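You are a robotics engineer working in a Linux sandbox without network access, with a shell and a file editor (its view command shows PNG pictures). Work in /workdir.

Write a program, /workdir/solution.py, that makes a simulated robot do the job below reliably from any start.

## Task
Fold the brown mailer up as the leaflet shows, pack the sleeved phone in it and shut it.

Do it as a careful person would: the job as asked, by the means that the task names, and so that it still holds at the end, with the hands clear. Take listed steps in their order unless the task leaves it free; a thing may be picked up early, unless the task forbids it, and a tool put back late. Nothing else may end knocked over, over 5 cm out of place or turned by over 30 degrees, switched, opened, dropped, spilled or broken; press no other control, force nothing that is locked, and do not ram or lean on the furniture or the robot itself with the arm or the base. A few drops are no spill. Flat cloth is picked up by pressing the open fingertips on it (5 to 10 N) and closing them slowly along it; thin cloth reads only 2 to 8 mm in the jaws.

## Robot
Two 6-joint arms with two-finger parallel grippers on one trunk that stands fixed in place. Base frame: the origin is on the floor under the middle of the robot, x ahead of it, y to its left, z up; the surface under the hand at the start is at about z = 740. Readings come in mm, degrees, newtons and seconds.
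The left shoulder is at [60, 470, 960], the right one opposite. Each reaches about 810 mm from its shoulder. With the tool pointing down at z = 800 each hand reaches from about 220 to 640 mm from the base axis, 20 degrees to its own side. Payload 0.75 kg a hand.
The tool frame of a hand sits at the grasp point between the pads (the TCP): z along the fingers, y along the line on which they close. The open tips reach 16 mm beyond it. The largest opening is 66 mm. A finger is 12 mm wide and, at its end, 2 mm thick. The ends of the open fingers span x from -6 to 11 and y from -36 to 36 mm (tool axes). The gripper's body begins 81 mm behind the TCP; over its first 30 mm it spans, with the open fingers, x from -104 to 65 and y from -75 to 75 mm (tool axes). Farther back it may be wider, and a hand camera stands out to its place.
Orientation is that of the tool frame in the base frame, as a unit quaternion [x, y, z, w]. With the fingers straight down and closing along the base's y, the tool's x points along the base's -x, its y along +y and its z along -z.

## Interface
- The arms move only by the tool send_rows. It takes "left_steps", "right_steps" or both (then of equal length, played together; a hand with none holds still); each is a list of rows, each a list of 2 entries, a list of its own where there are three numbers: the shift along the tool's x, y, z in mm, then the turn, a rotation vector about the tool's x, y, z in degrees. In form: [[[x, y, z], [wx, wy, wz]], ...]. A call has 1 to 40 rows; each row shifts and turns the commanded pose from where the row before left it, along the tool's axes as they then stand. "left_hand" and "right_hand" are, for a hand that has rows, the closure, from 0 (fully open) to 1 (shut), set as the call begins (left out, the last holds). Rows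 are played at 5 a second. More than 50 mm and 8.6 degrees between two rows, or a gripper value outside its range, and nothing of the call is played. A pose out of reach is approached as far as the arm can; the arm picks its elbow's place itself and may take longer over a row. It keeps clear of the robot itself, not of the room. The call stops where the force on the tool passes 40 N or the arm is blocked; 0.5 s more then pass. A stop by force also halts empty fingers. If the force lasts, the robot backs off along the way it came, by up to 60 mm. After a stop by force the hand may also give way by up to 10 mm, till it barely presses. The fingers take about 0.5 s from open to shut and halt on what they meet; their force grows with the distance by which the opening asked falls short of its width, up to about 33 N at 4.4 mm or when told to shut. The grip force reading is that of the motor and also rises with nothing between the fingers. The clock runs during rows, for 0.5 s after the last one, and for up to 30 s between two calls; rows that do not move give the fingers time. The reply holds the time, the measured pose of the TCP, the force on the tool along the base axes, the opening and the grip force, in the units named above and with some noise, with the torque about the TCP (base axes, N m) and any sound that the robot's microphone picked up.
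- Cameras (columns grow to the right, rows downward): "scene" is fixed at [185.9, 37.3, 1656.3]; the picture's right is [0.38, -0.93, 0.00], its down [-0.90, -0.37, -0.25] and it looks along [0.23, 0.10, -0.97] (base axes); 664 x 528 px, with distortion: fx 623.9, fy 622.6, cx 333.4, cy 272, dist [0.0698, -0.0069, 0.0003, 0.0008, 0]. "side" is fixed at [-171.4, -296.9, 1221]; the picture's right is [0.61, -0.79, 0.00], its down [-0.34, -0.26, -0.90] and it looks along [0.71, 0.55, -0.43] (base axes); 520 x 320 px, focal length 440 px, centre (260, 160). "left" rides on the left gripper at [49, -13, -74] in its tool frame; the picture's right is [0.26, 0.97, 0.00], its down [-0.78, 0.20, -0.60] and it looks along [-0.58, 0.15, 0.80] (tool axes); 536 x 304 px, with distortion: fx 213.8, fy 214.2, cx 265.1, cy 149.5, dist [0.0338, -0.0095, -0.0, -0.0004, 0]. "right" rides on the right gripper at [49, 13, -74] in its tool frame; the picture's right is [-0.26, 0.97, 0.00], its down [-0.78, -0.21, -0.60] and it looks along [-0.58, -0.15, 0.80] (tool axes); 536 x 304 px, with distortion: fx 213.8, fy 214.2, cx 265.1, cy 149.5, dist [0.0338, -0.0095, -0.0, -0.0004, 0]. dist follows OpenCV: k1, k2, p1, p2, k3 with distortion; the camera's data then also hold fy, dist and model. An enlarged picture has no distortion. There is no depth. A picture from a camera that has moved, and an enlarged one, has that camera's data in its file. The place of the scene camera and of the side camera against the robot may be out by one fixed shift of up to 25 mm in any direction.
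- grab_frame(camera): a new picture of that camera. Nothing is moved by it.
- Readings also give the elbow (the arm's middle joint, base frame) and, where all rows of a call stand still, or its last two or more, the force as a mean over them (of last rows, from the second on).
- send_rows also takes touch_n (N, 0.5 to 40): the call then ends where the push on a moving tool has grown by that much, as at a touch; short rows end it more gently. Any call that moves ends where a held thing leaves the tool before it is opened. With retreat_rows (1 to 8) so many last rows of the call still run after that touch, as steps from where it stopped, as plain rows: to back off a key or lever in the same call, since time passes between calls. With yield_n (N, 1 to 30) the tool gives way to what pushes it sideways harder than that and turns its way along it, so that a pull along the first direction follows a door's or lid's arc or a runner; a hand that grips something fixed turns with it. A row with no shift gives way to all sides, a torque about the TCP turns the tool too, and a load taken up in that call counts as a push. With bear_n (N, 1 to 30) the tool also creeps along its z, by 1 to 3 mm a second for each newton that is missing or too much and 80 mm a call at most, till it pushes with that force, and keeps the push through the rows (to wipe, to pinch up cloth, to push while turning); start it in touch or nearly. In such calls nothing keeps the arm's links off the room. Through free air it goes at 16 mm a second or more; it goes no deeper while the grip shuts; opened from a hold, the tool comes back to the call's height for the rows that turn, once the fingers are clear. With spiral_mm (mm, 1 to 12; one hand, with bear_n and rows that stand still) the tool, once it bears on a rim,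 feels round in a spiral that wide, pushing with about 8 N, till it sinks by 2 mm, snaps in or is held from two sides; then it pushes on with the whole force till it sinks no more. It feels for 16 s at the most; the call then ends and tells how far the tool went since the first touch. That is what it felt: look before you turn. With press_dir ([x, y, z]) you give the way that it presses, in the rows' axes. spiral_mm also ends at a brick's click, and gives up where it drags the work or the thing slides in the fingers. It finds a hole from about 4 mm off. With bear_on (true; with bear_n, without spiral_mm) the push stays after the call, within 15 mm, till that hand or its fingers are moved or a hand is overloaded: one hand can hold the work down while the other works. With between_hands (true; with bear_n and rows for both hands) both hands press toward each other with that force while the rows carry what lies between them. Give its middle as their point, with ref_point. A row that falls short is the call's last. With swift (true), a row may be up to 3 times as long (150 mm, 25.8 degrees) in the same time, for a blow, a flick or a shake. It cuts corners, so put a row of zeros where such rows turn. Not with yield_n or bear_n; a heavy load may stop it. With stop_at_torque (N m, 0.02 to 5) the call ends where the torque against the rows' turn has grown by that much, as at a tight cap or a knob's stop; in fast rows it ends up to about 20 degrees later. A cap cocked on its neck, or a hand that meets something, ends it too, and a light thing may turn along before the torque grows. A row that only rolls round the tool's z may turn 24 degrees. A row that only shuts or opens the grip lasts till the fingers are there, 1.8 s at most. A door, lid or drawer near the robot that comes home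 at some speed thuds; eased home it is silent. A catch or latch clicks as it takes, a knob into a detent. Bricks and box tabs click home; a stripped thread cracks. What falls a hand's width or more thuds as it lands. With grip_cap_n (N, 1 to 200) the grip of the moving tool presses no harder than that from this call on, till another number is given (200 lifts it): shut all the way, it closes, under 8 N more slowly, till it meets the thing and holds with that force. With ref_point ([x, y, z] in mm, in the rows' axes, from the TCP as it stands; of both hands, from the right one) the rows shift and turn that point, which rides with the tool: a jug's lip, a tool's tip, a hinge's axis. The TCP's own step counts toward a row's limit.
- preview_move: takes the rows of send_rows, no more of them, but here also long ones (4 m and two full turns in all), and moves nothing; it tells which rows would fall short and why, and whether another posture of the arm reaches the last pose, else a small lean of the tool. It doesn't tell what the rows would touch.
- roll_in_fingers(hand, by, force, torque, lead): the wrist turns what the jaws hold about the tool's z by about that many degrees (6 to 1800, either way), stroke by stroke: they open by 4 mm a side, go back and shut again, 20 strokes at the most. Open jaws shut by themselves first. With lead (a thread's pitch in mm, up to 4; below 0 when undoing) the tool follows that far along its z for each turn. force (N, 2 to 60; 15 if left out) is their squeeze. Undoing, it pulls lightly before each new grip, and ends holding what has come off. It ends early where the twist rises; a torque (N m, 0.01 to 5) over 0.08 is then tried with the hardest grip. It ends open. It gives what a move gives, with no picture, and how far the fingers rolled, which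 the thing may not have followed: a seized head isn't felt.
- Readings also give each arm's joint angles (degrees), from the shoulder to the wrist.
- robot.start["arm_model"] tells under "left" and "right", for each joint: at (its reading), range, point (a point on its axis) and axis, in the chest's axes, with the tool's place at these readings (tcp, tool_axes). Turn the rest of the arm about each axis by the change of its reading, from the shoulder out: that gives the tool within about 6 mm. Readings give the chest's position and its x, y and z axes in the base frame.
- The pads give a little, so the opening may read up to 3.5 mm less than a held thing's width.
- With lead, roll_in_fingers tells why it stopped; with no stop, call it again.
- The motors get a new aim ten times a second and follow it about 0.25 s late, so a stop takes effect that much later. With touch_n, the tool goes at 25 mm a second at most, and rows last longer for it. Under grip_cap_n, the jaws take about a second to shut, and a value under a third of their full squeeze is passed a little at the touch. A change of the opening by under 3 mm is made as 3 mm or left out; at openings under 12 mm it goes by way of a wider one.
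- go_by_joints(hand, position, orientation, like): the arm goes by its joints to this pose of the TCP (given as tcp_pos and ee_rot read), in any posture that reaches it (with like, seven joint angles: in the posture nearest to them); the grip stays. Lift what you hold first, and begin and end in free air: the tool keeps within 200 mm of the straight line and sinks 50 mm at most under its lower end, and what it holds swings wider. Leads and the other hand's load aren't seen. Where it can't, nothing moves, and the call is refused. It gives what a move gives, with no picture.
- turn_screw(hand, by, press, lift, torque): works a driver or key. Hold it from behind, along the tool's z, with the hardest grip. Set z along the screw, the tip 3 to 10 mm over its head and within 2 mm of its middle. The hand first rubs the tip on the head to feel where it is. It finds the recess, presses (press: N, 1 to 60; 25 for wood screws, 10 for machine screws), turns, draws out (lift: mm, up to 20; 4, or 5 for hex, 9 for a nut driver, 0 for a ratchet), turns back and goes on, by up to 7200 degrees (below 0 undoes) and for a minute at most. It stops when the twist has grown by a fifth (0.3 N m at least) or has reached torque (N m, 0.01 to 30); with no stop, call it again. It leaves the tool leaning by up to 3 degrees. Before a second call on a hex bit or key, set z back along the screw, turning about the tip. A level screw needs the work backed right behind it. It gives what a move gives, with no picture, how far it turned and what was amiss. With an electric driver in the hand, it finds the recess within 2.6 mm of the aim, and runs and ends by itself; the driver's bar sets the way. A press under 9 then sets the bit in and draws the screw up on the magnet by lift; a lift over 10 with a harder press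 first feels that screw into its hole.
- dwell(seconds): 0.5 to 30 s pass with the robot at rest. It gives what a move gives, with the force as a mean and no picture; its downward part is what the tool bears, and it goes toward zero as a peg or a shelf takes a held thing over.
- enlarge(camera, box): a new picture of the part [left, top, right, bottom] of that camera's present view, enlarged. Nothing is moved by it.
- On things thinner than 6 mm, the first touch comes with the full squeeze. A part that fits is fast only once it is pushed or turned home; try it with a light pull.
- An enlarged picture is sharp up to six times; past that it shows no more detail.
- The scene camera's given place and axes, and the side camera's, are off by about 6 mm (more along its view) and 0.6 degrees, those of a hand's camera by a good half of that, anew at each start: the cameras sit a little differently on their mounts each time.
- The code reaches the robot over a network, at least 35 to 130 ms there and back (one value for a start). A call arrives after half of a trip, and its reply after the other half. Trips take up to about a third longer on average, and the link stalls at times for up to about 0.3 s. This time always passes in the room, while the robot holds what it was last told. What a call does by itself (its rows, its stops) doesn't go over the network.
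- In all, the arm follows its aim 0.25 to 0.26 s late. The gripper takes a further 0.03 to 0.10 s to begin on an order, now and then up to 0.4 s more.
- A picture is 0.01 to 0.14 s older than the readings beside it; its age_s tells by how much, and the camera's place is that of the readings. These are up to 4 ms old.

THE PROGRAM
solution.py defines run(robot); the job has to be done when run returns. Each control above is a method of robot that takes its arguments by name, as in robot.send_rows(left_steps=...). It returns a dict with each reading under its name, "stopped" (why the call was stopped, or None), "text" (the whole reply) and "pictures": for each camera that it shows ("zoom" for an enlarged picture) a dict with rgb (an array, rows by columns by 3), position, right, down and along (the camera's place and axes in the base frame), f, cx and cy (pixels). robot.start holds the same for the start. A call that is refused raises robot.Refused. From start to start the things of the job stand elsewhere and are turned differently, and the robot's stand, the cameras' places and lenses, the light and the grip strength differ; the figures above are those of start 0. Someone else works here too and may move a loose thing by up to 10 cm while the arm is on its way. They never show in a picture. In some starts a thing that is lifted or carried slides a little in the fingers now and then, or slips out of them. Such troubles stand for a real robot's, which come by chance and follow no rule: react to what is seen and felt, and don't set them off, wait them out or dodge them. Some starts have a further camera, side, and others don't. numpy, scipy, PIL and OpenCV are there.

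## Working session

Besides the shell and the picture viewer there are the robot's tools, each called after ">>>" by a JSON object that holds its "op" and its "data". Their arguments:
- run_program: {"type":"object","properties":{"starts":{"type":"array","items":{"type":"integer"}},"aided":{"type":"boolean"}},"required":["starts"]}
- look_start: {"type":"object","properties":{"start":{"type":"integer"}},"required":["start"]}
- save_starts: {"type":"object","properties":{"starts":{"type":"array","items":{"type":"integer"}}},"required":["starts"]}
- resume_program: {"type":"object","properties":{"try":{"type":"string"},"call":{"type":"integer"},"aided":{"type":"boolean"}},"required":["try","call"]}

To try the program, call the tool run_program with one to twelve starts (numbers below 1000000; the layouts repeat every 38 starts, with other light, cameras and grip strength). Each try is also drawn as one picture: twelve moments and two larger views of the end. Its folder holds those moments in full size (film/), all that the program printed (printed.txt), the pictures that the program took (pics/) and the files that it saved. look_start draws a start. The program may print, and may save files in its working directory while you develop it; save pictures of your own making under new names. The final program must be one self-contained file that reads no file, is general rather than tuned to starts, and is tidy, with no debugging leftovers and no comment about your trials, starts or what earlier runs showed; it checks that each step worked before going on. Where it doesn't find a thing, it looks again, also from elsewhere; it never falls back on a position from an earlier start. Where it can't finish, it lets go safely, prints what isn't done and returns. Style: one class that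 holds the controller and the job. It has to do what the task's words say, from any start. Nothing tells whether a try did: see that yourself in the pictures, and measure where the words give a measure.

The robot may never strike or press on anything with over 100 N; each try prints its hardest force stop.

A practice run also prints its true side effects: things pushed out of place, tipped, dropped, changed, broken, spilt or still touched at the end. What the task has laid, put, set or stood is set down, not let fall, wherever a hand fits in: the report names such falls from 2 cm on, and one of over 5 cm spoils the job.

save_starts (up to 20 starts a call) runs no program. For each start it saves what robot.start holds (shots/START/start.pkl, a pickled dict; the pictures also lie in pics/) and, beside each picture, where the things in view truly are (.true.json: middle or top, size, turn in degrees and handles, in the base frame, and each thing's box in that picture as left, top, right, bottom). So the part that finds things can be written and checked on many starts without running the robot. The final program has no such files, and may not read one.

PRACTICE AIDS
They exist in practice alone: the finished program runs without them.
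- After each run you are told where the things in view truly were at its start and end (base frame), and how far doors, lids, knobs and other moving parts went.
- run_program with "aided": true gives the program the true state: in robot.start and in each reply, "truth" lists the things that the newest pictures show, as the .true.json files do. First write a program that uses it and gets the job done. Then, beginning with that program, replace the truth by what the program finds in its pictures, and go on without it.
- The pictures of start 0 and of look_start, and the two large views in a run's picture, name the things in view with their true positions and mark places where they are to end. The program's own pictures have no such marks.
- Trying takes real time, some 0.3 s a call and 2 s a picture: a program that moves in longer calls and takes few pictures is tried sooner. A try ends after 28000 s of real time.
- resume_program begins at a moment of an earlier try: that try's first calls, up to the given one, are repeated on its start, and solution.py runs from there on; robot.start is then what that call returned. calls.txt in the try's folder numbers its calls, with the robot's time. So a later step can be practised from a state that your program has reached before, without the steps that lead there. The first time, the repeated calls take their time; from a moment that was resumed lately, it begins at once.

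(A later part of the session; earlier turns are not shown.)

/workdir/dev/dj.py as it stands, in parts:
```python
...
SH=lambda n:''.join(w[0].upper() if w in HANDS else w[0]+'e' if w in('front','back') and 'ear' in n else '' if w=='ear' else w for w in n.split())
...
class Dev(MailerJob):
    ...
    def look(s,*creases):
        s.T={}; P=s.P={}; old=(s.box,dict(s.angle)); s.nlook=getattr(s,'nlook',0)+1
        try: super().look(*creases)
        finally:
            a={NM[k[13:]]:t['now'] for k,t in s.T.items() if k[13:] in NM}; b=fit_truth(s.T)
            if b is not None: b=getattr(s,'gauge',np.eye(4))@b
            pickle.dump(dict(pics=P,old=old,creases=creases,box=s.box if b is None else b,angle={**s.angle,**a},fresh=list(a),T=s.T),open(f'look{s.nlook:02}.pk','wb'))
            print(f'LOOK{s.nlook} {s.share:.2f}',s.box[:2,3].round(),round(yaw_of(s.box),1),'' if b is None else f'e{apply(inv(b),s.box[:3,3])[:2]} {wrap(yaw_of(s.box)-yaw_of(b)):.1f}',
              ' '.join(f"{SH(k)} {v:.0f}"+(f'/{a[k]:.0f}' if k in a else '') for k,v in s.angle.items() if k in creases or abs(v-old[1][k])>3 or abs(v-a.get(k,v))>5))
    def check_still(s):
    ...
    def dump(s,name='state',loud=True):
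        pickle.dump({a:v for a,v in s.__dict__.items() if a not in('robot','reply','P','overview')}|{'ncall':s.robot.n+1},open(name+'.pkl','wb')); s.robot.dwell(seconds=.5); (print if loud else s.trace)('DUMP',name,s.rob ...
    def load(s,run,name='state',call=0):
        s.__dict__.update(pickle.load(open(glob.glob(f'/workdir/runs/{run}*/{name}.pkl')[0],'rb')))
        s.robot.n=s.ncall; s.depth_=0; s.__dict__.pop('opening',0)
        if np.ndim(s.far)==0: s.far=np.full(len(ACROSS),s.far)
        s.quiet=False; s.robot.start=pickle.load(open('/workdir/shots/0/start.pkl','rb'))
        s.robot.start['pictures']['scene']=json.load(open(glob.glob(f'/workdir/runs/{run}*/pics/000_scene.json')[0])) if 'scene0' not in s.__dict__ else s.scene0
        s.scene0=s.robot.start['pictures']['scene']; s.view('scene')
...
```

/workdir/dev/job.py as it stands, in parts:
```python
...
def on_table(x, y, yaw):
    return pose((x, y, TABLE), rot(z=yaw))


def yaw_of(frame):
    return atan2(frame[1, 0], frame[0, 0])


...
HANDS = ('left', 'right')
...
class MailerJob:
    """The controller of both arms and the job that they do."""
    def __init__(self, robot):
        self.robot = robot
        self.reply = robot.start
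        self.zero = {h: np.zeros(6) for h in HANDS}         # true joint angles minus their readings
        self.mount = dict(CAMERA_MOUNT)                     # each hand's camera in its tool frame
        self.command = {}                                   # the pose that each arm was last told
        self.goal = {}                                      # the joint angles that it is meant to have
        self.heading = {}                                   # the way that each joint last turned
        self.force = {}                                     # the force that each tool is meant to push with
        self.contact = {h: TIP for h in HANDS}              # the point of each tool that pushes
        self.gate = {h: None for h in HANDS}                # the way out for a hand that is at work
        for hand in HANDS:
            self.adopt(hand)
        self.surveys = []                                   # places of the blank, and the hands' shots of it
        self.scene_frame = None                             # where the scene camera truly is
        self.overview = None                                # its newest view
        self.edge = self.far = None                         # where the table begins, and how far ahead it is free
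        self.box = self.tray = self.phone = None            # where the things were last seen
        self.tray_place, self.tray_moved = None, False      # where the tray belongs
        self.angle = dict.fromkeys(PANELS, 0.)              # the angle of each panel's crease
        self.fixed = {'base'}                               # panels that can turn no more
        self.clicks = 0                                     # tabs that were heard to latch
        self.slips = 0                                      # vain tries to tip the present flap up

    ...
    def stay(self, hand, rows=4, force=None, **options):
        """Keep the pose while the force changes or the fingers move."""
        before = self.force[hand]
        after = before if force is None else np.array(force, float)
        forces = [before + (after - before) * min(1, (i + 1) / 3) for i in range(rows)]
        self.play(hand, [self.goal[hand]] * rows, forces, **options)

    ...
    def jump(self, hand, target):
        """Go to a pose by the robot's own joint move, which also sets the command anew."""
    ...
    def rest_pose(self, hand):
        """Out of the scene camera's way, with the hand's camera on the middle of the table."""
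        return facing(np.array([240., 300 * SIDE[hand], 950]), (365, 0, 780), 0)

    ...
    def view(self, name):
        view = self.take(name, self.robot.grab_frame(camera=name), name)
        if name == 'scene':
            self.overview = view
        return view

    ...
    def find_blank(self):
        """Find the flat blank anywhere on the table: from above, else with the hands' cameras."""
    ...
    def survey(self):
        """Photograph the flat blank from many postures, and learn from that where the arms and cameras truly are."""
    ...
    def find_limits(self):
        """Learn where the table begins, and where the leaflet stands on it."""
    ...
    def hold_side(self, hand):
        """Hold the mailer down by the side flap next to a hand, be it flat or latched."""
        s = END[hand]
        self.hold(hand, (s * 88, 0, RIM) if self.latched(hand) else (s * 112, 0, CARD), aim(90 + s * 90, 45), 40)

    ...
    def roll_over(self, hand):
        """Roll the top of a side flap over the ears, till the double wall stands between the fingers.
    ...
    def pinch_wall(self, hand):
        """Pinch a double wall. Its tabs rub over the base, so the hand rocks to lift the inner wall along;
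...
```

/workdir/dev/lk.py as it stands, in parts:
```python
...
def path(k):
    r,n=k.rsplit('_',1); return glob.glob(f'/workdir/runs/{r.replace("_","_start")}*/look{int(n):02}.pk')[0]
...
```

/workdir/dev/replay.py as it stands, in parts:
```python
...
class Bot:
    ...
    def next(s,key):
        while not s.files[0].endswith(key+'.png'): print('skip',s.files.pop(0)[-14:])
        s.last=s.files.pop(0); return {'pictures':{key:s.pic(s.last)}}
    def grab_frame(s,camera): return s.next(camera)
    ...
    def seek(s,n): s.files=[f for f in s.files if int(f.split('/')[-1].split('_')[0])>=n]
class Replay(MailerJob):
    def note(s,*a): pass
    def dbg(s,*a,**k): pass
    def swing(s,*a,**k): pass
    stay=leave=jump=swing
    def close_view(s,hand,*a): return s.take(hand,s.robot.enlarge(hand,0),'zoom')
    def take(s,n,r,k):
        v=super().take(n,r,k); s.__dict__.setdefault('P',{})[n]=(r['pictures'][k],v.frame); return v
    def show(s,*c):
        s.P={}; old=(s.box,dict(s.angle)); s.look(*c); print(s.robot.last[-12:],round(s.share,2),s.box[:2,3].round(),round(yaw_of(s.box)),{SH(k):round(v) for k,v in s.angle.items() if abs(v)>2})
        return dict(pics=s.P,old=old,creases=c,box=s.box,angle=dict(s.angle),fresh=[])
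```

>>> {"op": "run_program", "data": {"starts": [296]}}

```text
start 296: the program ran to its end; ended at 1966 s after 1000 calls; force stops 0; side effects: none; picture: runs/122_start296/film.png
truly, at the start (base frame, mm): brown mailer middle [432.0, 128.0, 741.0], turned -49.0 degrees; sleeved phone middle [473.0, -127.0, 756.0], turned -89.0 degrees; brown mailer inside top [435.0, 131.0, 743.0], turned -49.0 degrees; brown mailer left outer wall middle [357.0, 216.0, 741.0], turned to 0.0 degrees (shut 90.0, open 0.0); brown mailer left wall top middle [340.0, 236.0, 741.0], turned to 0.0 degrees (shut 90.0, open 0.0); blue parts tray middle [473.0, -127.0, 745.0], turned -89.0 degrees; brown mailer left inner wall middle [323.0, 255.0, 741.0], turned to 0.0 degrees (shut 90.0, open 0.0); brown mailer left back ear middle [416.0, 263.0, 741.0], turned to 0.0 degrees (shut 90.0, open 0.0); brown mailer left front ear middle [301.0, 165.0, 741.0], turned to -0.0 degrees (shut 90.0, open 0.0); brown mailer right front ear middle [449.0, -6.0, 741.0], turned to -0.0 degrees (shut 90.0, open 0.0); brown mailer back wall middle [490.0, 178.0, 741.0], turned to -0.0 degrees (shut 90.0, open 0.0); brown mailer front wall middle [374.0, 79.0, 741.0], turned to 0.0 degrees (shut 90.0, open 0.0); brown mailer left lid wing middle [485.0, 302.0, 741.0], turned to 0.0 degrees (shut 90.0, open 0.0); brown mailer lid middle [547.0, 227.0, 741.0], turned to -0.0 degrees (shut 90.0, open 0.0); brown mailer right outer wall middle [508.0, 40.0, 741.0], turned to 0.0 degrees (shut 90.0, open 0.0); brown mailer right wall top middle [524.0, 21.0, 741.0], turned to 0.0 degrees (shut 90.0, open 0.0)
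truly, at the end (base frame, mm): brown mailer middle [374.0, 101.0, 741.0], turned -89.0 degrees; sleeved phone middle [379.0, 102.0, 755.0], turned 1.0 degrees; brown mailer inside top [378.0, 101.0, 743.0], turned -89.0 degrees; brown mailer left wall top middle [372.0, 191.0, 786.0], turned to 93.6 degrees (shut 90.0, open 0.0); brown mailer left front ear middle [341.0, 190.0, 763.0], turned to 89.4 degrees (shut 90.0, open 0.0); brown mailer left outer wall middle [372.0, 195.0, 764.0], turned to 89.4 degrees (shut 90.0, open 0.0); brown mailer left lid wing middle [371.0, 181.0, 768.0], turned to 96.5 degrees (shut 90.0, open 0.0); brown mailer left inner wall middle [372.0, 187.0, 764.0], turned to 85.5 degrees (shut 90.0, open 0.0); brown mailer left back ear middle [402.0, 192.0, 762.0], turned to 89.5 degrees (shut 90.0, open 0.0); brown mailer front wall middle [320.0, 100.0, 764.0], turned to 89.3 degrees (shut 90.0, open 0.0); brown mailer tuck flap middle [323.0, 100.0, 763.0], turned to 88.0 degrees (shut 90.0, open 0.0); brown mailer lid middle [374.0, 101.0, 784.0], turned to 91.4 degrees (shut 90.0, open 0.0); brown mailer back wall middle [427.0, 102.0, 764.0], turned to 91.1 degrees (shut 90.0, open 0.0); blue parts tray middle [472.0, -122.0, 745.0], turned -89.0 degrees; brown mailer right wall top middle [376.0, 11.0, 786.0], turned to 94.6 degrees (shut 90.0, open 0.0); brown mailer right front ear middle [345.0, 10.0, 763.0], turned to 89.4 degrees (shut 90.0, open 0.0)
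truly, parts that move: brown mailer left outer wall turns from 90 (shut) to 0 (open) degrees: 0 at the start, -0.2 to 90.6 on the way, 89.4 at the end; brown mailer left wall top turns from 90 (shut) to 0 (open) degrees: 0 at the start, -0.4 to 98.6 on the way, 93.6 at the end; brown mailer left inner wall turns from 90 (shut) to 0 (open) degrees: 0 at the start, 0 to 108.9 on the way, 85.5 at the end; brown mailer left back ear turns from 90 (shut) to 0 (open) degrees: 0 at the start, -23.3 to 147.1 on the way, 89.5 at the end; brown mailer left front ear turns from 90 (shut) to 0 (open) degrees: -0 at the start, -27.9 to 150.5 on the way, 89.4 at the end; brown mailer right front ear turns from 90 (shut) to 0 (open) degrees: -0 at the start, -27.9 to 149.6 on the way, 89.4 at the end; brown mailer back wall turns from 90 (shut) to 0 (open) degrees: -0 at the start, -0.1 to 146.2 on the way, 91.1 at the end; brown mailer front wall turns from 90 (shut) to 0 (open) degrees: 0 at the start, 0 to 146.5 on the way, 89.3 at the end
lay the blank ready: once more
The phone is packed and the mailer is shut.
```

```bash
cd /workdir; cat > solution.py <<'E'
import sys; sys.path.insert(0,'/workdir/dev')
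from dj import *
def run(robot):
    print(robot.start['text'][:1500])
    for c in ('scene','right','left'):
        r=robot.grab_frame(camera=c)
        for t in r.get('truth',[]):
            if c=='scene' or 'right' in t['name']: print(c,t['name'],t.get('centre'),t.get('yaw'),t.get('now'))
E
cd dev; cat > t39.py <<'E'
from replay import *
b=Bot('121_start296')
print([f.split('/')[-1][:-4] for f in b.files][-40:])
E
python3 t39.py; grep -n -E "grab|enlarge|go_by|dwell" ../runs/121_start296/calls.txt | tail -50 | head -36 | cut -d: -f2 | tr '\n' ';'
```

```text
['493_scene', '518_scene', '519_zoom', '520_zoom', '523_scene', '532_scene', '533_zoom', '534_zoom', '537_scene', '558_scene', '559_zoom', '560_zoom', '563_scene', '572_scene', '573_zoom', '574_zoom', '577_scene', '598_scene', '599_zoom', '600_zoom', '603_scene', '637_scene', '638_zoom', '639_zoom', '642_scene', '697_scene', '698_zoom', '699_zoom', '700_scene', '701_zoom', '702_zoom', '703_scene', '704_zoom', '705_zoom', '706_left', '707_zoom', '708_zoom', '709_right', '710_zoom', '711_zoom']
481 924.4 s enlarge;484 930.4 s grab_frame;492 945.8 s go_by_joints;493 945.9 s grab_frame;494 946.0 s enlarge;495 946.2 s enlarge;498 953.4 s grab_frame;508 979.7 s dwell;510 992.8 s dwell;517 1006.3 s go_by_joints;518 1006.4 s grab_frame;519 1006.6 s enlarge;520 1006.7 s enlarge;523 1013.3 s grab_frame;531 1028.1 s go_by_joints;532 1028.1 s grab_frame;533 1028.4 s enlarge;534 1028.5 s enlarge;537 1036.6 s grab_frame;547 1063.0 s dwell;549 1076.1 s dwell;557 1090.6 s go_by_joints;558 1090.7 s grab_frame;559 1090.9 s enlarge;560 1091.0 s enlarge;563 1099.7 s grab_frame;581 1152.8 s dwell;590 1177.1 s go_by_joints;595 1186.1 s go_by_joints;596 1186.1 s grab_frame;597 1186.3 s enlarge;598 1186.4 s enlarge;601 1193.0 s grab_frame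;650 1271.6 s go_by_joints;654 1278.1 s go_by_joints;655 1278.2 s grab_frame;
```

>>> {"op": "resume_program", "data": {"try": "121_start296", "call": 647, "aided": true}}

```text
start 296: the program ran to its end; ended at 1267 s after 3 calls; force stops 0; side effects: rb tray was pushed out of place; return box right side is still touched; return box right inner is still touched; return box left side is still touched; picture: runs/123_start296/film.png
truly, at the start (base frame, mm): brown mailer middle [432.0, 128.0, 741.0], turned -49.0 degrees; sleeved phone middle [473.0, -127.0, 756.0], turned -89.0 degrees; brown mailer inside top [435.0, 131.0, 743.0], turned -49.0 degrees; brown mailer left outer wall middle [357.0, 216.0, 741.0], turned to 0.0 degrees (shut 90.0, open 0.0); brown mailer left wall top middle [340.0, 236.0, 741.0], turned to 0.0 degrees (shut 90.0, open 0.0); blue parts tray middle [473.0, -127.0, 745.0], turned -89.0 degrees; brown mailer left inner wall middle [323.0, 255.0, 741.0], turned to 0.0 degrees (shut 90.0, open 0.0); brown mailer left back ear middle [416.0, 263.0, 741.0], turned to 0.0 degrees (shut 90.0, open 0.0); brown mailer left front ear middle [301.0, 165.0, 741.0], turned to -0.0 degrees (shut 90.0, open 0.0); brown mailer right front ear middle [449.0, -6.0, 741.0], turned to -0.0 degrees (shut 90.0, open 0.0); brown mailer back wall middle [490.0, 178.0, 741.0], turned to -0.0 degrees (shut 90.0, open 0.0); brown mailer front wall middle [374.0, 79.0, 741.0], turned to 0.0 degrees (shut 90.0, open 0.0); brown mailer left lid wing middle [485.0, 302.0, 741.0], turned to 0.0 degrees (shut 90.0, open 0.0); brown mailer lid middle [547.0, 227.0, 741.0], turned to -0.0 degrees (shut 90.0, open 0.0); brown mailer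 right outer wall middle [508.0, 40.0, 741.0], turned to 0.0 degrees (shut 90.0, open 0.0); brown mailer right wall top middle [524.0, 21.0, 741.0], turned to 0.0 degrees (shut 90.0, open 0.0)
truly, at the end (base frame, mm): brown mailer middle [341.0, 25.0, 741.0], turned -97.0 degrees; sleeved phone middle [406.0, -290.0, 756.0], turned -89.0 degrees; brown mailer inside top [345.0, 24.0, 743.0], turned -97.0 degrees; brown mailer right front ear middle [299.0, -61.0, 764.0], turned to 89.8 degrees (shut 90.0, open 0.0); brown mailer right outer wall middle [330.0, -68.0, 764.0], turned to 90.4 degrees (shut 90.0, open 0.0); brown mailer right inner wall middle [331.0, -62.0, 768.0], turned to 117.8 degrees (shut 90.0, open 0.0); brown mailer left outer wall middle [356.0, 140.0, 741.0], turned to -0.1 degrees (shut 90.0, open 0.0); brown mailer left wall top middle [359.0, 166.0, 742.0], turned to 1.6 degrees (shut 90.0, open 0.0); brown mailer right wall top middle [330.0, -64.0, 788.0], turned to 61.8 degrees (shut 90.0, open 0.0); brown mailer left back ear middle [385.0, 112.0, 764.0], turned to 84.4 degrees (shut 90.0, open 0.0); brown mailer left inner wall middle [362.0, 191.0, 742.0], turned to 0.7 degrees (shut 90.0, open 0.0); brown mailer left front ear middle [321.0, 121.0, 764.0], turned to 83.3 degrees (shut 90.0, open 0.0); brown mailer right back ear middle [363.0, -69.0, 764.0], turned to 89.8 degrees (shut 90.0, open 0.0); brown mailer front wall middle [287.0, 32.0, 764.0], turned to 87.0 degrees (shut 90.0, open 0.0); brown mailer left lid wing middle [414.0, 114.0, 841.0], turned to 0.1 degrees (shut 90.0, open 0.0); brown mailer right lid wing middle [390.0, -80.0, 841.0], turned to 0.2 degrees (shut 90.0, open 0.0)
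truly, parts that move: brown mailer left outer wall turns from 90 (shut) to 0 (open) degrees: 0 at the start, -0.1 to 17.1 on the way, -0.1 at the end; brown mailer left wall top turns from 90 (shut) to 0 (open) degrees: 0 at the start, 0 to 3.1 on the way, 1.6 at the end; brown mailer left inner wall turns from 90 (shut) to 0 (open) degrees: 0 at the start, 0 to 0.7 on the way, 0.7 at the end; brown mailer left back ear turns from 90 (shut) to 0 (open) degrees: 0 at the start, -19.5 to 151.2 on the way, 84.4 at the end; brown mailer left front ear turns from 90 (shut) to 0 (open) degrees: -0 at the start, -50.6 to 148.4 on the way, 83.3 at the end; brown mailer right front ear turns from 90 (shut) to 0 (open) degrees: -0 at the start, -50.6 to 146.9 on the way, 89.8 at the end; brown mailer back wall turns from 90 (shut) to 0 (open) degrees: -0 at the start, -0.1 to 144.8 on the way, 80 at the end; brown mailer front wall turns from 90 (shut) to 0 (open) degrees: 0 at the start, 0 to 152 on the way, 87 at the end
85, -7.47, 14.34]
left_moment: [-0.23, 0.22, 0.05]
left_opening: 40.0
left_gripper_force: 1.1
left_joint angles: [30.6, 34.6, 0.0, 119.8, 94.3, 37.5, -143.0]
left_elbow: [249.0, 358.0, 1172.9]
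right_tcp_pos: [308.9, -59.9, 763.7]
right_ee_rot: [0.994, -0.049, 0.101, -0.005]
right_ft_force: [4.2, 8.4, 8.6]
right_mean force: [5.07, 10.06, 8.3]
right_moment: [0.15, 0.03, -0.28]
right_opening: 8.4
right_gripper_force: 33.3
right_joint angles: [63.0, 38.8, 0.0, 92.4, -14.8, 44.4, -101.2]
right_elbow: [166.1, -261.0, 1157.1]
right joints allow a turn about the tool's z of: [270.0, -70.0]
chest position: [-0.3, -0.1, 959.9]
chest axes: [[1.0, 0.0, 0.0002], [0.0, 1.0, 0.0001], [-0.0002, -0.0001, 1.0]]
scene brown mailer [341.0, 25.0, 741.0] -97.0 None
scene sleeved phone [406.0, -290.0, 756.0] -89.0 None
scene brown mailer inside None -97.0 None
scene brown mailer right front ear [299.0, -61.0, 764.0] None 89.8
scene brown mailer right outer wall [330.0, -68.0, 764.0] None 90.4
scene brown mailer right inner wall [331.0, -62.0, 768.0] None 117.9
scene brown mailer left outer wall [356.0, 140.0, 741.0] None -0.1
scene brown mailer left wall top [359.0, 166.0, 742.0] None 1.6
scene brown mailer right wall top [330.0, -64.0, 788.0] None 61.7
scene brown mailer left back ear [385.0, 112.0, 764.0] None 84.4
scene brown mailer left inner wall [362.0, 191.0, 742.0] None 0.7
scene brown mailer left front ear [321.0, 121.0, 764.0] None 83.3
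scene brown mailer right back ear [363.0, -69.0, 764.0] None 89.8
scene brown mailer front wall [287.0, 32.0, 764.0] None 87.0
scene brown mailer left lid wing [414.0, 114.0, 841.0] None 0.1
scene brown mailer right lid wing [390.0, -80.0, 841.0] None 0.2
right brown mailer right front ear [299.0, -61.0, 764.0] None 89.8
right brown mailer right outer wall [330.0, -68.0, 764.0] None 90.4
right brown mailer right inner wall [331.0, -62.0, 768.0] None 117.9
right brown mailer right wall top [330.0, -64.0, 788.0] None 61.7
right brown mailer right back ear [363.0, -69.0, 764.0] None 89.8
right brown mailer right lid wing [390.0, -80.0, 841.0] None 0.2
left brown mailer right front ear [299.0, -61.0, 764.0] None 89.8
left brown mailer right outer wall [330.0, -68.0, 764.0] None 90.4
left brown mailer right inner wall [331.0, -62.0, 768.0] None 117.9
left brown mailer right wall top [330.0, -64.0, 788.0] None 61.8
left brown mailer right back ear [363.0, -69.0, 764.0] None 89.8
left brown mailer right lid wing [390.0, -80.0, 841.0] None 0.2
```

```bash
cd /workdir/dev; cat > t39.py <<'E'
from replay import *
b=Bot('121_start296'); j=Replay(b)
print([f.split('/')[-1][:-4] for f in b.files][:52])
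j.find_blank(); j.find_limits(); j.survey(); j.find_limits(); print(j.far.min(),j.edge)
names=[f.split('_')[-1][:-4] for f in b.files]
i=next(i for i in range(99) if names[i:i+4]==['scene']+['left']*3); b.files=b.files[i:]
j.survey(); print(j.zero, j.box)
pickle.dump({k:v for k,v in j.__dict__.items() if k in('zero','mount','scene_frame','far','edge')},open('/tmp/s296.pk','wb'))
j.angle.update({'front':87,'back':85,'tuck':16,'left front ear':83,'right front ear':83,'left back ear':83,'right back ear':83})
j.box=on_table(350,20,-90); b.seek(518); j.show('right inner'); b.seek(532); j.show(); b.seek(558); j.show(*SIDE_FLAP['right']); b.seek(572); j.show(); b.seek(598); j.show(*SIDE_FLAP['right']); b.seek(637); j.show(*SIDE_FLAP['right'])
pickle.dump({k:v for k,v in j.__dict__.items() if k in('zero','mount','scene_frame','far','edge','box','angle')},open('/tmp/s296.pk','wb'))
E
python3 t39.py; sed -n 596,612p ../runs/121_start296/calls.txt; python3 - <<'E'
import cv2,numpy as np,glob
d='/workdir/runs/121_start296/'
print(sorted(glob.glob(d+'film/*'))[-4:])
fs=[d+'pics/637_scene.png',d+'pics/639_zoom.png',d+'pics/638_zoom.png',sorted(glob.glob(d+'film/*'))[-2]]
ims=[cv2.resize(cv2.imread(f),(664,528),interpolation=cv2.INTER_AREA) for f in fs]
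cv2.imwrite('/workdir/dev/m.png',np.vstack([np.hstack(ims[:2]),np.hstack(ims[2:])]))
E
```

```text
['003_scene', '004_scene', '005_scene', '008_left', '012_left', '015_left', '019_left', '023_left', '026_left', '030_left', '036_right', '040_right', '043_right', '047_right', '050_right', '054_right', '057_scene', '058_scene', '059_scene', '063_right', '066_scene', '070_scene', '081_scene', '084_right', '088_scene', '091_scene', '118_scene', '121_scene', '144_scene', '145_scene', '148_left', '151_left', '155_left', '158_left', '161_left', '165_left', '168_left', '174_right', '177_right', '180_right', '184_right', '187_right', '190_right', '194_right', '197_scene', '200_scene', '222_scene', '223_zoom', '224_zoom', '227_scene', '249_scene', '250_zoom']
650 224
{'left': array([ 0.8,  0.3,  0.1, -2.1,  0.5,  0. ]), 'right': array([ 0.2, -0.1,  0.3, -0.9,  0.6, -0.6])} [[  1.    0.    0.  342.3]
 [ -0.    1.    0.    2.4]
 [  0.    0.    1.  740. ]
 [  0.    0.    0.    1. ]]
520_zoom.png 0.98 [374.  15.] -90 {'front': 82, 'back': 78, 'tuck': 16, 'Lfe': 83, 'Lbe': 84, 'Rfe': 84, 'Rbe': 84}
534_zoom.png 0.98 [348.  39.] -91 {'front': 89, 'back': 78, 'tuck': 16, 'Lfe': 83, 'Lbe': 84, 'Rfe': 84, 'Rbe': 84}
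560_zoom.png 0.98 [350.  54.] -91 {'front': 89, 'back': 78, 'tuck': 15, 'Lfe': 83, 'Lbe': 84, 'Rtop': 15, 'Rinner': -8, 'Rfe': 85, 'Rbe': 84}
574_zoom.png 0.97 [352.  39.] -90 {'front': 90, 'back': 78, 'tuck': 15, 'Lfe': 83, 'Lbe': 84, 'Rtop': 15, 'Rinner': -7, 'Rfe': 85, 'Rbe': 85}
600_zoom.png 0.96 [353.  42.] -91 {'front': 90, 'back': 77, 'tuck': 15, 'Lfe': 83, 'Lbe': 84, 'Rtop': 47, 'Rinner': -29, 'Rfe': 85, 'Rbe': 84}
639_zoom.png 0.98 [355.  36.] -91 {'front': 89, 'back': 80, 'tuck': 15, 'Lfe': 83, 'Lbe': 85, 'Router': 41, 'Rtop': 31, 'Rinner': 46, 'Rfe': 84, 'Rbe': 85}
596 1186.1 s grab_frame
597 1186.3 s enlarge
598 1186.4 s enlarge
599 1191.0 s send_rows
600 1193.0 s send_rows
601 1193.0 s grab_frame
602 1194.9 s send_rows
603 1196.5 s send_rows
604 1197.8 s send_rows
605 1202.2 s send_rows
606 1203.3 s send_rows
607 1204.7 s send_rows
608 1206.2 s send_rows
609 1207.9 s send_rows
610 1209.7 s send_rows
611 1211.4 s send_rows
612 1212.8 s send_rows
['/workdir/runs/121_start296/film/08_1006s.png', '/workdir/runs/121_start296/film/09_1091s.png', '/workdir/runs/121_start296/film/10_1256s.png', '/workdir/runs/121_start296/film/11_1311s.png']
```

View /workdir/dev/m.png

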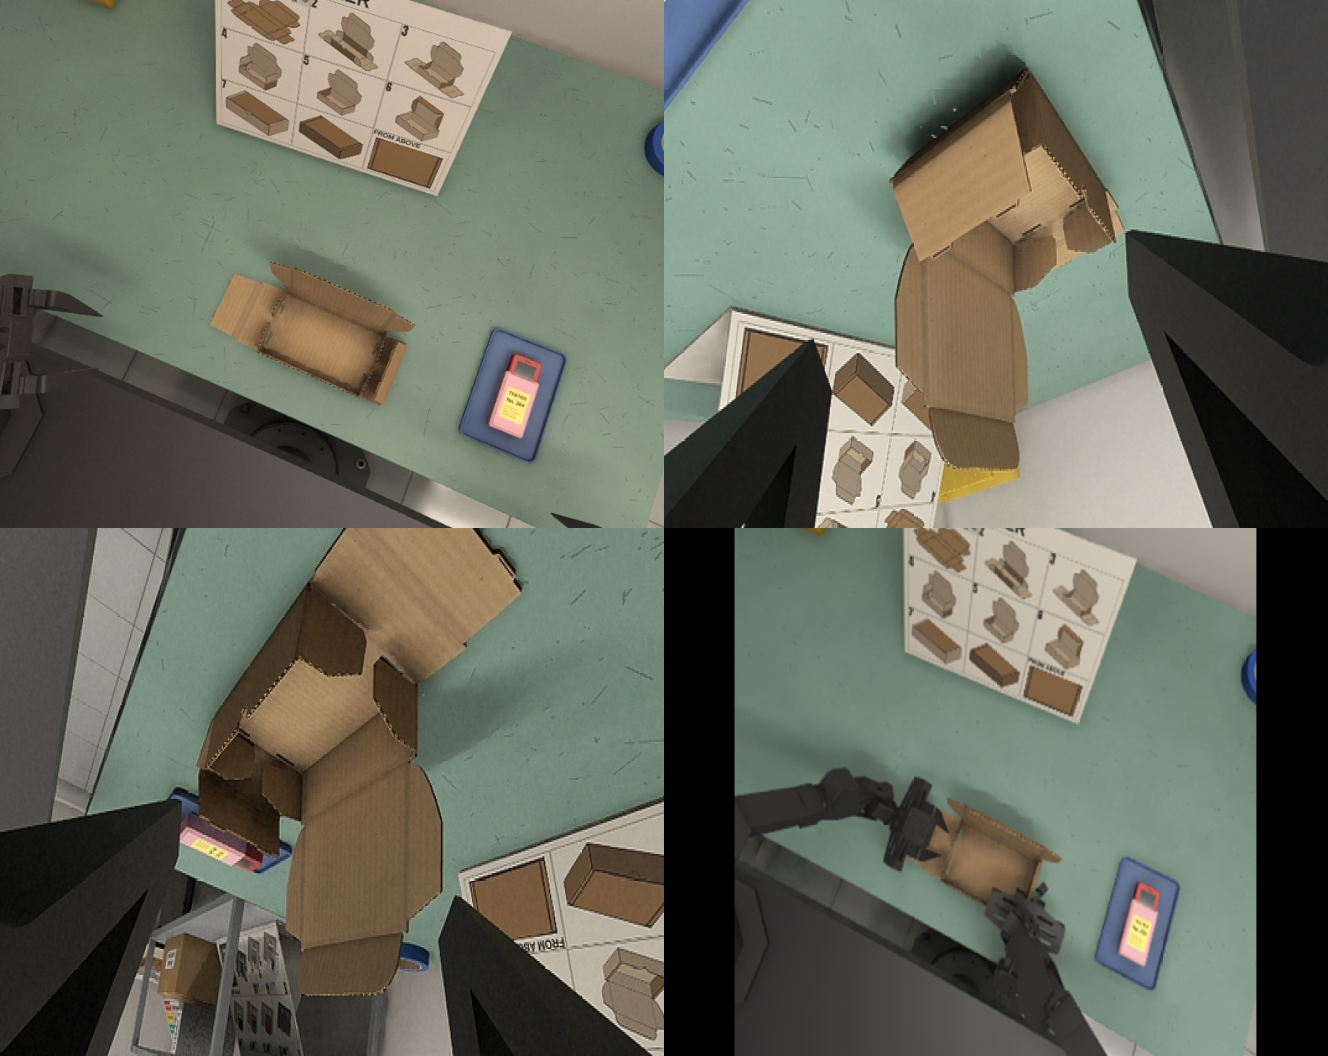

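```bash
cd /workdir/dev; head -c 600 ../runs/123_start296/printed.txt; cat > rp.py <<'E'
"""replay an unrecorded unaided run from its pictures alone: python3 rp.py RUN ; dumps lN.pkl (ncall = the look's last call)"""
from dry import *
from replay import Bot
import sys,os
class End(BaseException): pass
class RP(Dry):
    commands=MailerJob.commands; quiet=True
    def __init__(s,run):
        s.bot=Bot(run); super().__init__(None); s.robot=s.bot; s.n=0
        s.calls=[int(l.split()[0]) for l in open(s.bot.dir+'/calls.txt') if 'grab' in l or 'enlarge' in l]; s.total=len(s.bot.files)
        s.bot.start.update({h+'_opening':66 for h in HANDS}); s.reply=s.bot.start
    def dbg(s,*a,**k): pass
    def note(s,*a): pass
    def take(s,n,r,k): return MailerJob.take(s,n,r,k)
    def adjust(s,sc): MailerJob.adjust(s,sc)
    def find_thing(s,*a): return MailerJob.find_thing(s,*a)
    def check_still(s):
        if s.bot.files[0].endswith('scene.png') and not s.bot.files[1].endswith('zoom.png'): s.view('scene')
    def seat_tabs(s,h): super().seat_tabs(h); s.clicks=2
    def attempt(s,what,*a): was=getattr(s,'what',''); s.what=what; MailerJob.attempt(s,what,*a); s.what=was
    def look(s,*c):
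        if not s.bot.files: raise End
        old=dict(s.angle); MailerJob.look(s,*c); s.n+=1; call=s.calls[s.total-len(s.bot.files)-1]
        print(s.n,call,s.what,f'{s.share:.2f}',s.box[:2,3].round(),round(yaw_of(s.box),1),' '.join(f'{SH(k)} {v:.0f}' for k,v in s.angle.items() if k in c or k in('front','back') or abs(v-old[k])>3),flush=True)
        pickle.dump({k:v for k,v in s.__dict__.items() if k in('zero','mount','scene_frame','far','edge','box','angle','fixed','tray','tray_place','tray_moved','phone','surveys')}|{'ncall':call},open(f'{s.bot.dir}/l{s.n}.pkl','wb'))
j=RP(sys.argv[1])
try:
    for st in j.ALL: getattr(j,st)()
except (End,IndexError,Trouble) as e: print('end',repr(e))
E
sed -i 's/^class Replay/import sys\nclass Replay/' replay.py; time python3 rp.py 121_start296 2>&1 | tail -40
```

```text
time_s: 1266.6
left_tcp_pos: [365.5, 149.0, 763.7]
left_ee_rot: [0.64, 0.662, -0.272, 0.28]
left_ft_force: [-1.4, -8.1, 14.5]
left_mean force: [-1.85, -7.47, 14.34]
left_moment: [-0.23, 0.22, 0.05]
left_opening: 40.0
left_gripper_force: 1.1
left_joint angles: [30.6, 34.6, 0.0, 119.8, 94.3, 37.5, -143.0]
left_elbow: [249.0, 358.0, 1172.9]
right_tcp_pos: [308.9, -59.9, 763.7]
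right_ee_rot: [0.994, -0.049, 0.101, -0.005]
right_ft_force: [4.2, 8.4, 8.6]
right_mean force: [5.07, 10.06, 8.3]
right_moment: [0.15, 0.03, -0.28]
right_opening: 8.4
right_gripper_force: 33.3
right_joint angles: [63.0, 38.Traceback (most recent call last):
  File "/workdir/dev/rp.py", line 28, in <module>
    for st in j.ALL: getattr(j,st)()
                     ~~~~~~~~~~~~~^^
  File "/workdir/dev/job.py", line 1703, in prepare
    self.survey()
    ~~~~~~~~~~~^^
  File "/workdir/dev/job.py", line 901, in survey
    shots = {hand: self.photograph(hand) for hand in HANDS}
                   ~~~~~~~~~~~~~~~^^^^^^
  File "/workdir/dev/job.py", line 918, in photograph
    self.swing(hand, target)
    ~~~~~~~~~~^^^^^^^^^^^^^^
  File "/workdir/dev/job.py", line 785, in swing
    self.play(hand, path, [NO_FORCE] * len(path), **options)
    ~~~~~~~~~^^^^^^^^^^^^^^^^^^^^^^^^^^^^^^^^^^^^^^^^^^^^^^^
  File "/workdir/dev/dj.py", line 49, in play
    if not isinstance(s.robot.r,type): open('log.txt','a').write(' '.join(f'{v:.3f}' for v in np.r_[SIDE[h],s.goal[h],s.heading[h],s.force[h],s.joints(h)-s.goal[h],s.reply[h+'_ft_force'],getattr(s,'bias',{h:np.zeros(6)})[h]])+'\n')
                      ^^^^^^^^^
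AttributeError: 'Bot' object has no attribute 'r'
real	0m1.715s
user	0m1.714s
sys	0m0.166s
```

```bash
cd /workdir/dev; (timeout 280 python3 rr.py 122_start296 | tail -1; grep -E "LOOK|STEP" ../runs/122_start296/out.txt | cut -c1-110 | sed -n 8,60p); cd ../runs; for d in 097_* 10[45]_*; do [ -f $d/out.txt ] && echo "$d $(grep -oE ' back [0-9]+(/[0-9]+)?' $d/out.txt | tr -d '\n' | sed 's/ back//g') $(grep -c 'STEP latch' $d/out.txt)"; done
```

```text
1000 calls; differing 0 []
STEP raise the front wall 0
LOOK3 0.97 [347.  -0.] -0.7  front 88 Lfe -15 Rfe -14
STEP lift the back wall 0
LOOK4 0.96 [347.   1.] -0.6  back 46
STEP raise the back wall 0
STEP move the mailer 0
LOOK5 0.97 [318.  70.] -89.7  
LOOK6 0.95 [313.  71.] -87.8  back 87 Lbe -10 Rbe -9
STEP fold the right back ear 0
STEP move the mailer 0
LOOK7 0.95 [367.  15.] -89.8  
LOOK8 0.95 [368.  13.] -89.7  back 81 Rbe 90
STEP fold the right front ear 0
LOOK9 0.97 [371.  12.] -89.5  front 81 Rfe 88
STEP fold the left back ear 0
LOOK10 0.97 [373.  12.] -89.8  Lbe 81
STEP fold the left front ear 0
LOOK11 0.98 [375.  15.] -90.0  Lfe 88
STEP lift the right side flap 0
STEP move the mailer 0
LOOK12 0.98 [347.  41.] -90.5  front 88
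LOOK13 0.98 [348.  47.] -90.5  Router 0 Rtop -6 Rinner 18
STEP raise the right side wall 0
LOOK14 0.98 [349.  44.] -90.5  back 85 Router 51 Rtop 55 Rinner 17
STEP latch the right side wall 0
LOOK15 0.97 [349.  42.] -90.8  Router 89 Rtop 99 Rinner 51
STEP press the right side wall home 0
LOOK16 0.98 [349.  42.] -90.9  
STEP lift the left side flap 0
STEP move the mailer 0
LOOK17 0.97 [350.   1.] -89.6  
LOOK18 0.98 [351.  -4.] -89.8  Louter 0 Ltop 2 Linner 12
STEP raise the left side wall 0
LOOK19 0.95 [353.   0.] -89.7  Louter 57 Ltop 12 Linner 57
STEP latch the left side wall 0
LOOK20 0.96 [351.  -2.] -89.7  Louter 90 Ltop 88 Linner 60
STEP press the left side wall home 0
LOOK21 0.95 [351.  -2.] -89.6  
STEP pack the phone 0
STEP move the mailer 0
LOOK22 0.92 [368.  -6.] -90.0  
LOOK23 0.92 [367.  -6.] -90.7  
STEP bend the left wing 0
LOOK24 0.94 [364.  -6.] -90.5  Lwing 97
STEP bend the right wing 0
LOOK25 0.96 [363.  -7.] -90.5  Rwing 90
LOOK26 0.97 [363.  -7.] -90.4  lid -4 tuck 13
STEP bend the tuck flap 0
LOOK27 0.99 [373.  -6.] -89.6  lid -1 tuck 46
STEP lower the lid 0
LOOK28 0.98 [375.  -5.] -89.8  lid 39
STEP shut the lid 0
LOOK29 0.99 [374.  -4.] -89.3  lid 39
097_start67  46/46 91/89 85 87 0 3
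097_start68  45/46 87/87 82 84 0 2
097_start69  45/45 87/86 82 86 0 2
097_start70  45/46 88 83 86 90 0 2
097_start71  45/45 87/86 81 0
097_start72  45/45 89/87 83 86 89 0 2
097_start73  45/45 89/87 83 86 0 2
097_start74  46/45 86/86 81 85 0 2
097_start75  45/45 89/88 83 86 0 2
104_start109  0
104_start76  46/46 87 82 87 0 2
104_start77  46/46 89/88 83 89 2
104_start78  46/46 89/88 84 87 90 0 2
104_start79  46/46 89/88 83 86 0 2
104_start95  46/46 89/88 83 86 89 0 2
105_start147  0
105_start80  45/45 88 83 87 0 2
105_start81  46/45 88 82 85 88 0 2
105_start82  45/45 87 81 85 88 0 2
105_start83  46/46 88/88 83 86 90 0 2
105_start84  45/46 89 84 87 0 2
```

```bash
cd /workdir/dev; sed -i 's/    commands=MailerJob.commands; quiet=True/    commands=MailerJob.commands; play=MailerJob.play; quiet=True/' rp.py; time python3 rp.py 121_start296 2>&1 | tail -40
```

```text
lay the blank ready: once more
1 197 lift the front wall 0.99 [343.  11.] -0.5 front 13 back -0
2 222 lift the tuck flap 0.99 [344.   5.] -1.0 front 13 back -0 tuck 14
3 256 raise the front wall 0.90 [345.   1.] -0.7 front 92 back 0 Lfe -28 Rfe -28
4 290 lift the back wall 0.94 [346.   3.] -0.7 front 93 back 45 tuck 17
5 304 move the mailer 0.94 [320.  71.] -89.9 front 90 back 42
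6 347 raise the back wall 0.93 [315.  72.] -88.0 front 89 back 86 Lbe -7 Rbe -7
7 361 move the mailer 0.90 [368.  15.] -89.7 front 89 back 86
8 392 fold the right back ear 0.90 [370.  14.] -89.5 front 89 back 80 Rbe 84
9 421 fold the right front ear 0.97 [371.  13.] -89.3 front 82 back 79 Rfe 85
10 452 fold the left back ear 0.98 [372.  14.] -89.4 front 82 back 78 Lbe 85
11 481 fold the left front ear 0.98 [374.  15.] -89.8 front 82 back 78 Lfe 83
12 495 move the mailer 0.98 [348.  39.] -90.7 front 89 back 78
13 520 lift the right side flap 0.98 [350.  54.] -91.0 front 89 back 78 Router -1 Rtop 15 Rinner -8
lift the right side flap: once more
14 534 move the mailer 0.97 [352.  39.] -90.3 front 90 back 78
15 560 lift the right side flap 0.96 [353.  42.] -90.7 front 90 back 77 Router -0 Rtop 46 Rinner -29
16 598 raise the right side wall 0.98 [355.  36.] -90.8 front 89 back 80 Router 41 Rtop 31 Rinner 46
end Trouble('the mailer was not found')
real	1m45.335s
user	1m50.207s
sys	0m1.617s
```

```bash
cd /workdir; cat > solution.py <<'E'
import sys; sys.path.insert(0,'/workdir/dev')
from dj import *
def run(robot):
    j=Dev(robot); j.load('121_start296','l16'); j.eps=.8
    for h in HANDS: j.jump(h,j.rest_pose(h))
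    j.dbg('start','right',('scene','right'))
    j.hold_side('left'); j.roll_over('right'); j.dump('rolled')
    j.pinch_wall('right'); j.dbg('up','right')
    j.stay('right',5,grip=0); j.dbg('shut','right')
E
```

```text
(no output)
```

>>> {"op": "resume_program", "data": {"try": "121_start296", "call": 598, "aided": true}}

```text
start 296: the program ran to its end; ended at 1238 s after 48 calls; force stops 0; side effects: rb tray was pushed out of place; return box right side is still touched; return box right inner is still touched; return box left side is still touched; picture: runs/124_start296/film.png
truly, at the start (base frame, mm): brown mailer middle [432.0, 128.0, 741.0], turned -49.0 degrees; sleeved phone middle [473.0, -127.0, 756.0], turned -89.0 degrees; brown mailer inside top [435.0, 131.0, 743.0], turned -49.0 degrees; brown mailer left outer wall middle [357.0, 216.0, 741.0], turned to 0.0 degrees (shut 90.0, open 0.0); brown mailer left wall top middle [340.0, 236.0, 741.0], turned to 0.0 degrees (shut 90.0, open 0.0); blue parts tray middle [473.0, -127.0, 745.0], turned -89.0 degrees; brown mailer left inner wall middle [323.0, 255.0, 741.0], turned to 0.0 degrees (shut 90.0, open 0.0); brown mailer left back ear middle [416.0, 263.0, 741.0], turned to 0.0 degrees (shut 90.0, open 0.0); brown mailer left front ear middle [301.0, 165.0, 741.0], turned to -0.0 degrees (shut 90.0, open 0.0); brown mailer right front ear middle [449.0, -6.0, 741.0], turned to -0.0 degrees (shut 90.0, open 0.0); brown mailer back wall middle [490.0, 178.0, 741.0], turned to -0.0 degrees (shut 90.0, open 0.0); brown mailer front wall middle [374.0, 79.0, 741.0], turned to 0.0 degrees (shut 90.0, open 0.0); brown mailer left lid wing middle [485.0, 302.0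, 741.0], turned to 0.0 degrees (shut 90.0, open 0.0); brown mailer lid middle [547.0, 227.0, 741.0], turned to -0.0 degrees (shut 90.0, open 0.0); brown mailer right outer wall middle [508.0, 40.0, 741.0], turned to 0.0 degrees (shut 90.0, open 0.0); brown mailer right wall top middle [524.0, 21.0, 741.0], turned to 0.0 degrees (shut 90.0, open 0.0)
truly, at the end (base frame, mm): brown mailer middle [355.0, 32.0, 774.0], turned -92.0 degrees; sleeved phone middle [406.0, -290.0, 756.0], turned -89.0 degrees; brown mailer inside top [359.0, 32.0, 775.0], turned -92.0 degrees; brown mailer right front ear middle [321.0, -46.0, 822.0], turned to 89.5 degrees (shut 90.0, open 0.0); brown mailer right outer wall middle [352.0, -51.0, 823.0], turned to 89.6 degrees (shut 90.0, open 0.0); brown mailer left outer wall middle [359.0, 144.0, 744.0], turned to 10.9 degrees (shut 90.0, open 0.0); brown mailer right inner wall middle [353.0, -42.0, 824.0], turned to 111.6 degrees (shut 90.0, open 0.0); brown mailer left wall top middle [360.0, 169.0, 741.0], turned to 6.1 degrees (shut 90.0, open 0.0); brown mailer right wall top middle [353.0, -41.0, 845.0], turned to 62.7 degrees (shut 90.0, open 0.0); brown mailer left back ear middle [391.0, 126.0, 769.0], turned to 84.4 degrees (shut 90.0, open 0.0); brown mailer left front ear middle [326.0, 128.0, 768.0], turned to 83.3 degrees (shut 90.0, open 0.0); brown mailer left inner wall middle [361.0, 195.0, 742.0], turned to 1.1 degrees (shut 90.0, open 0.0); brown mailer right back ear middle [385.0, -48.0, 823.0], turned to 89.4 degrees (shut 90.0, open 0.0); brown mailer left lid wing middle [422.0, 153.0, 840.0], turned to 0.1 degrees (shut 90.0, open 0.0); brown mailer front wall middle [300.0, 40.0, 795.0], turned to 87.1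 degrees (shut 90.0, open 0.0); brown mailer right lid wing middle [416.0, -34.0, 897.0], turned to 0.2 degrees (shut 90.0, open 0.0)
truly, parts that move: brown mailer left outer wall turns from 90 (shut) to 0 (open) degrees: 0 at the start, -0.1 to 17.7 on the way, 10.9 at the end; brown mailer left wall top turns from 90 (shut) to 0 (open) degrees: 0 at the start, 0 to 6.1 on the way, 6.1 at the end; brown mailer left inner wall turns from 90 (shut) to 0 (open) degrees: 0 at the start, 0 to 1.1 on the way, 1.1 at the end; brown mailer left back ear turns from 90 (shut) to 0 (open) degrees: 0 at the start, -19.5 to 151.2 on the way, 84.4 at the end; brown mailer left front ear turns from 90 (shut) to 0 (open) degrees: -0 at the start, -50.6 to 148.4 on the way, 83.3 at the end; brown mailer right front ear turns from 90 (shut) to 0 (open) degrees: -0 at the start, -50.6 to 146.9 on the way, 89.5 at the end; brown mailer back wall turns from 90 (shut) to 0 (open) degrees: -0 at the start, -0.1 to 144.8 on the way, 80 at the end; brown mailer front wall turns from 90 (shut) to 0 (open) degrees: 0 at the start, 0 to 152 on the way, 87.1 at the end
0] -91.0 0
bend pt [71.7 -9.  43.5] err [ 0.6 -2.3 -0.5] w 48.1 g 2.2 F [ 4.2 -5.5  8.6] oF [-0.1 -1.2 18.3] {'Rtop': 52.2, 'Router': 88.4, 'Rfe': 89.3, 'Rinner': 63.6, 'Rbe': 110.8} [359.0, 35.0, 741.0] -91.0 0
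roll 205 pt [ 74.  -10.1  37.1] err [ 1.8 -2.1 -3.7] w 30.1 g 0.6 F [ 6.  -3.1  2.7] oF [-1.8 -2.4 20.7] {'Rtop': 59.4, 'Rinner': 73.1, 'Rfe': 88.4, 'Router': 81.6, 'Rbe': 88.1} [359.0, 35.0, 741.0] -91.0 0
roll 218 pt [69.7 -9.7 30.2] err [ 1.1 -1.7 -3.9] w 30.6 g 0.6 F [ 6.  -3.8  2.9] oF [-1.3 -3.3 20.8] {'Rtop': 61.9, 'Rinner': 75.8, 'Router': 83.6} [359.0, 35.0, 741.0] -91.0 0
roll 232 pt [67.4 -9.1 19.4] err [ 2.3 -1.  -3.7] w 30.8 g 1.5 F [ 6.8 -4.8  3.7] oF [-1.5 -2.  20.4] {'Rinner': 80.0, 'Router': 85.8, 'Rtop': 66.6} [359.0, 35.0, 741.0] -91.0 0
roll 245 pt [71.2 -8.5 13. ] err [ 1.7 -0.5 -1.3] w 25.3 g 2.0 F [ 9.4 -4.   5.1] oF [-1.3 -2.3 19.9] {'Rinner': 84.6, 'Rfe': 89.7, 'Router': 90.3, 'Rtop': 71.3, 'Rbe': 89.7} [359.0, 35.0, 741.0] -91.0 0
DUMP rolled 628
leant pt [91.9 -8.7 13.1] err [ 2.4 -0.7 -0.9] w 11.2 g 9.2 F [ 9.5 -4.4  1.2] oF [-1.6 -2.9 18.8] {'Rinner': 112.0, 'Rtop': 68.0} [359.0, 35.0, 742.0] -91.0 0
pinched pt [92.4 -8.6 13.2] err [ 2.9 -0.6 -0.8] w 9.0 g 18.5 F [10.7 -3.7  2.2] oF [-2.4 -1.8 19.8] {} [359.0, 35.0, 742.0] -91.0 0
rocked pt [91.7 -8.2 13.6] err [ 2.4 -0.2 -2.4] w 9.0 g 19.0 F [-7.3  5.1 -3.2] oF [-1.9 -0.8 20.6] {'Rinner': 118.7, 'Rtop': 60.7} [359.0, 35.0, 741.0] -91.0 0
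back pt [92.  -8.4 13.9] err [ 2.1 -0.4 -1.1] w 8.5 g 17.0 F [11.9 -5.4  2.6] oF [-1.3 -2.1 19.7] {'Rinner': 112.9, 'Rtop': 67.0} [359.0, 35.0, 742.0] -91.0 0
pulled pt [92.1 -8.3 12.5] err [ 2.2 -0.3 -2.5] w 8.7 g 17.7 F [-3.8  4.1 19.5] oF [-0.6 -0.8 18.4] {'Rinner': 112.1, 'Rtop': 67.9} [359.0, 35.0, 741.0] -91.0 0
pulled pt [92.2 -8.4 12.4] err [ 2.3 -0.4 -2.6] w 8.7 g 17.9 F [-3.4  2.2 18.9] oF [-0.8 -1.4 20.2] {'Rinner': 111.2, 'Rtop': 68.9} [359.0, 35.0, 741.0] -91.0 0
opened pt [ 94.8 -11.3   4.1] err [ 2.6 -3.  -8.3] w 25.6 g 0.2 F [ 3.7 -2.8 -0.3] oF [-0.5 -2.9 21.1] {'Router': 89.3, 'Rinner': 107.2, 'Rtop': 65.2} [359.0, 35.0, 741.0] -91.0 0
up pt [ 87.  -16.6  60.5] err [-5.2 -8.3 -9.8] w 27.4 g 5.6 F [-10.6   1.5 -11.8] oF [ 4.5 -1.2 16.9] {'Louter': 17.7, 'Rinner': 110.6, 'Ltop': 0.9, 'Rtop': 62.0} [356.0, 37.0, 771.0] -92.0 18
shut pt [ 87.3 -17.3  61.8] err [-4.9 -9.  -8.5] w 13.9 g 32.1 F [-10.4   2.3  -9. ] oF [ 4.6 -2.6 21.6] {'Louter': 10.9, 'Rinner': 111.6, 'Ltop': 6.1, 'Linner': 1.1} [355.0, 32.0, 774.0] -92.0 17
```

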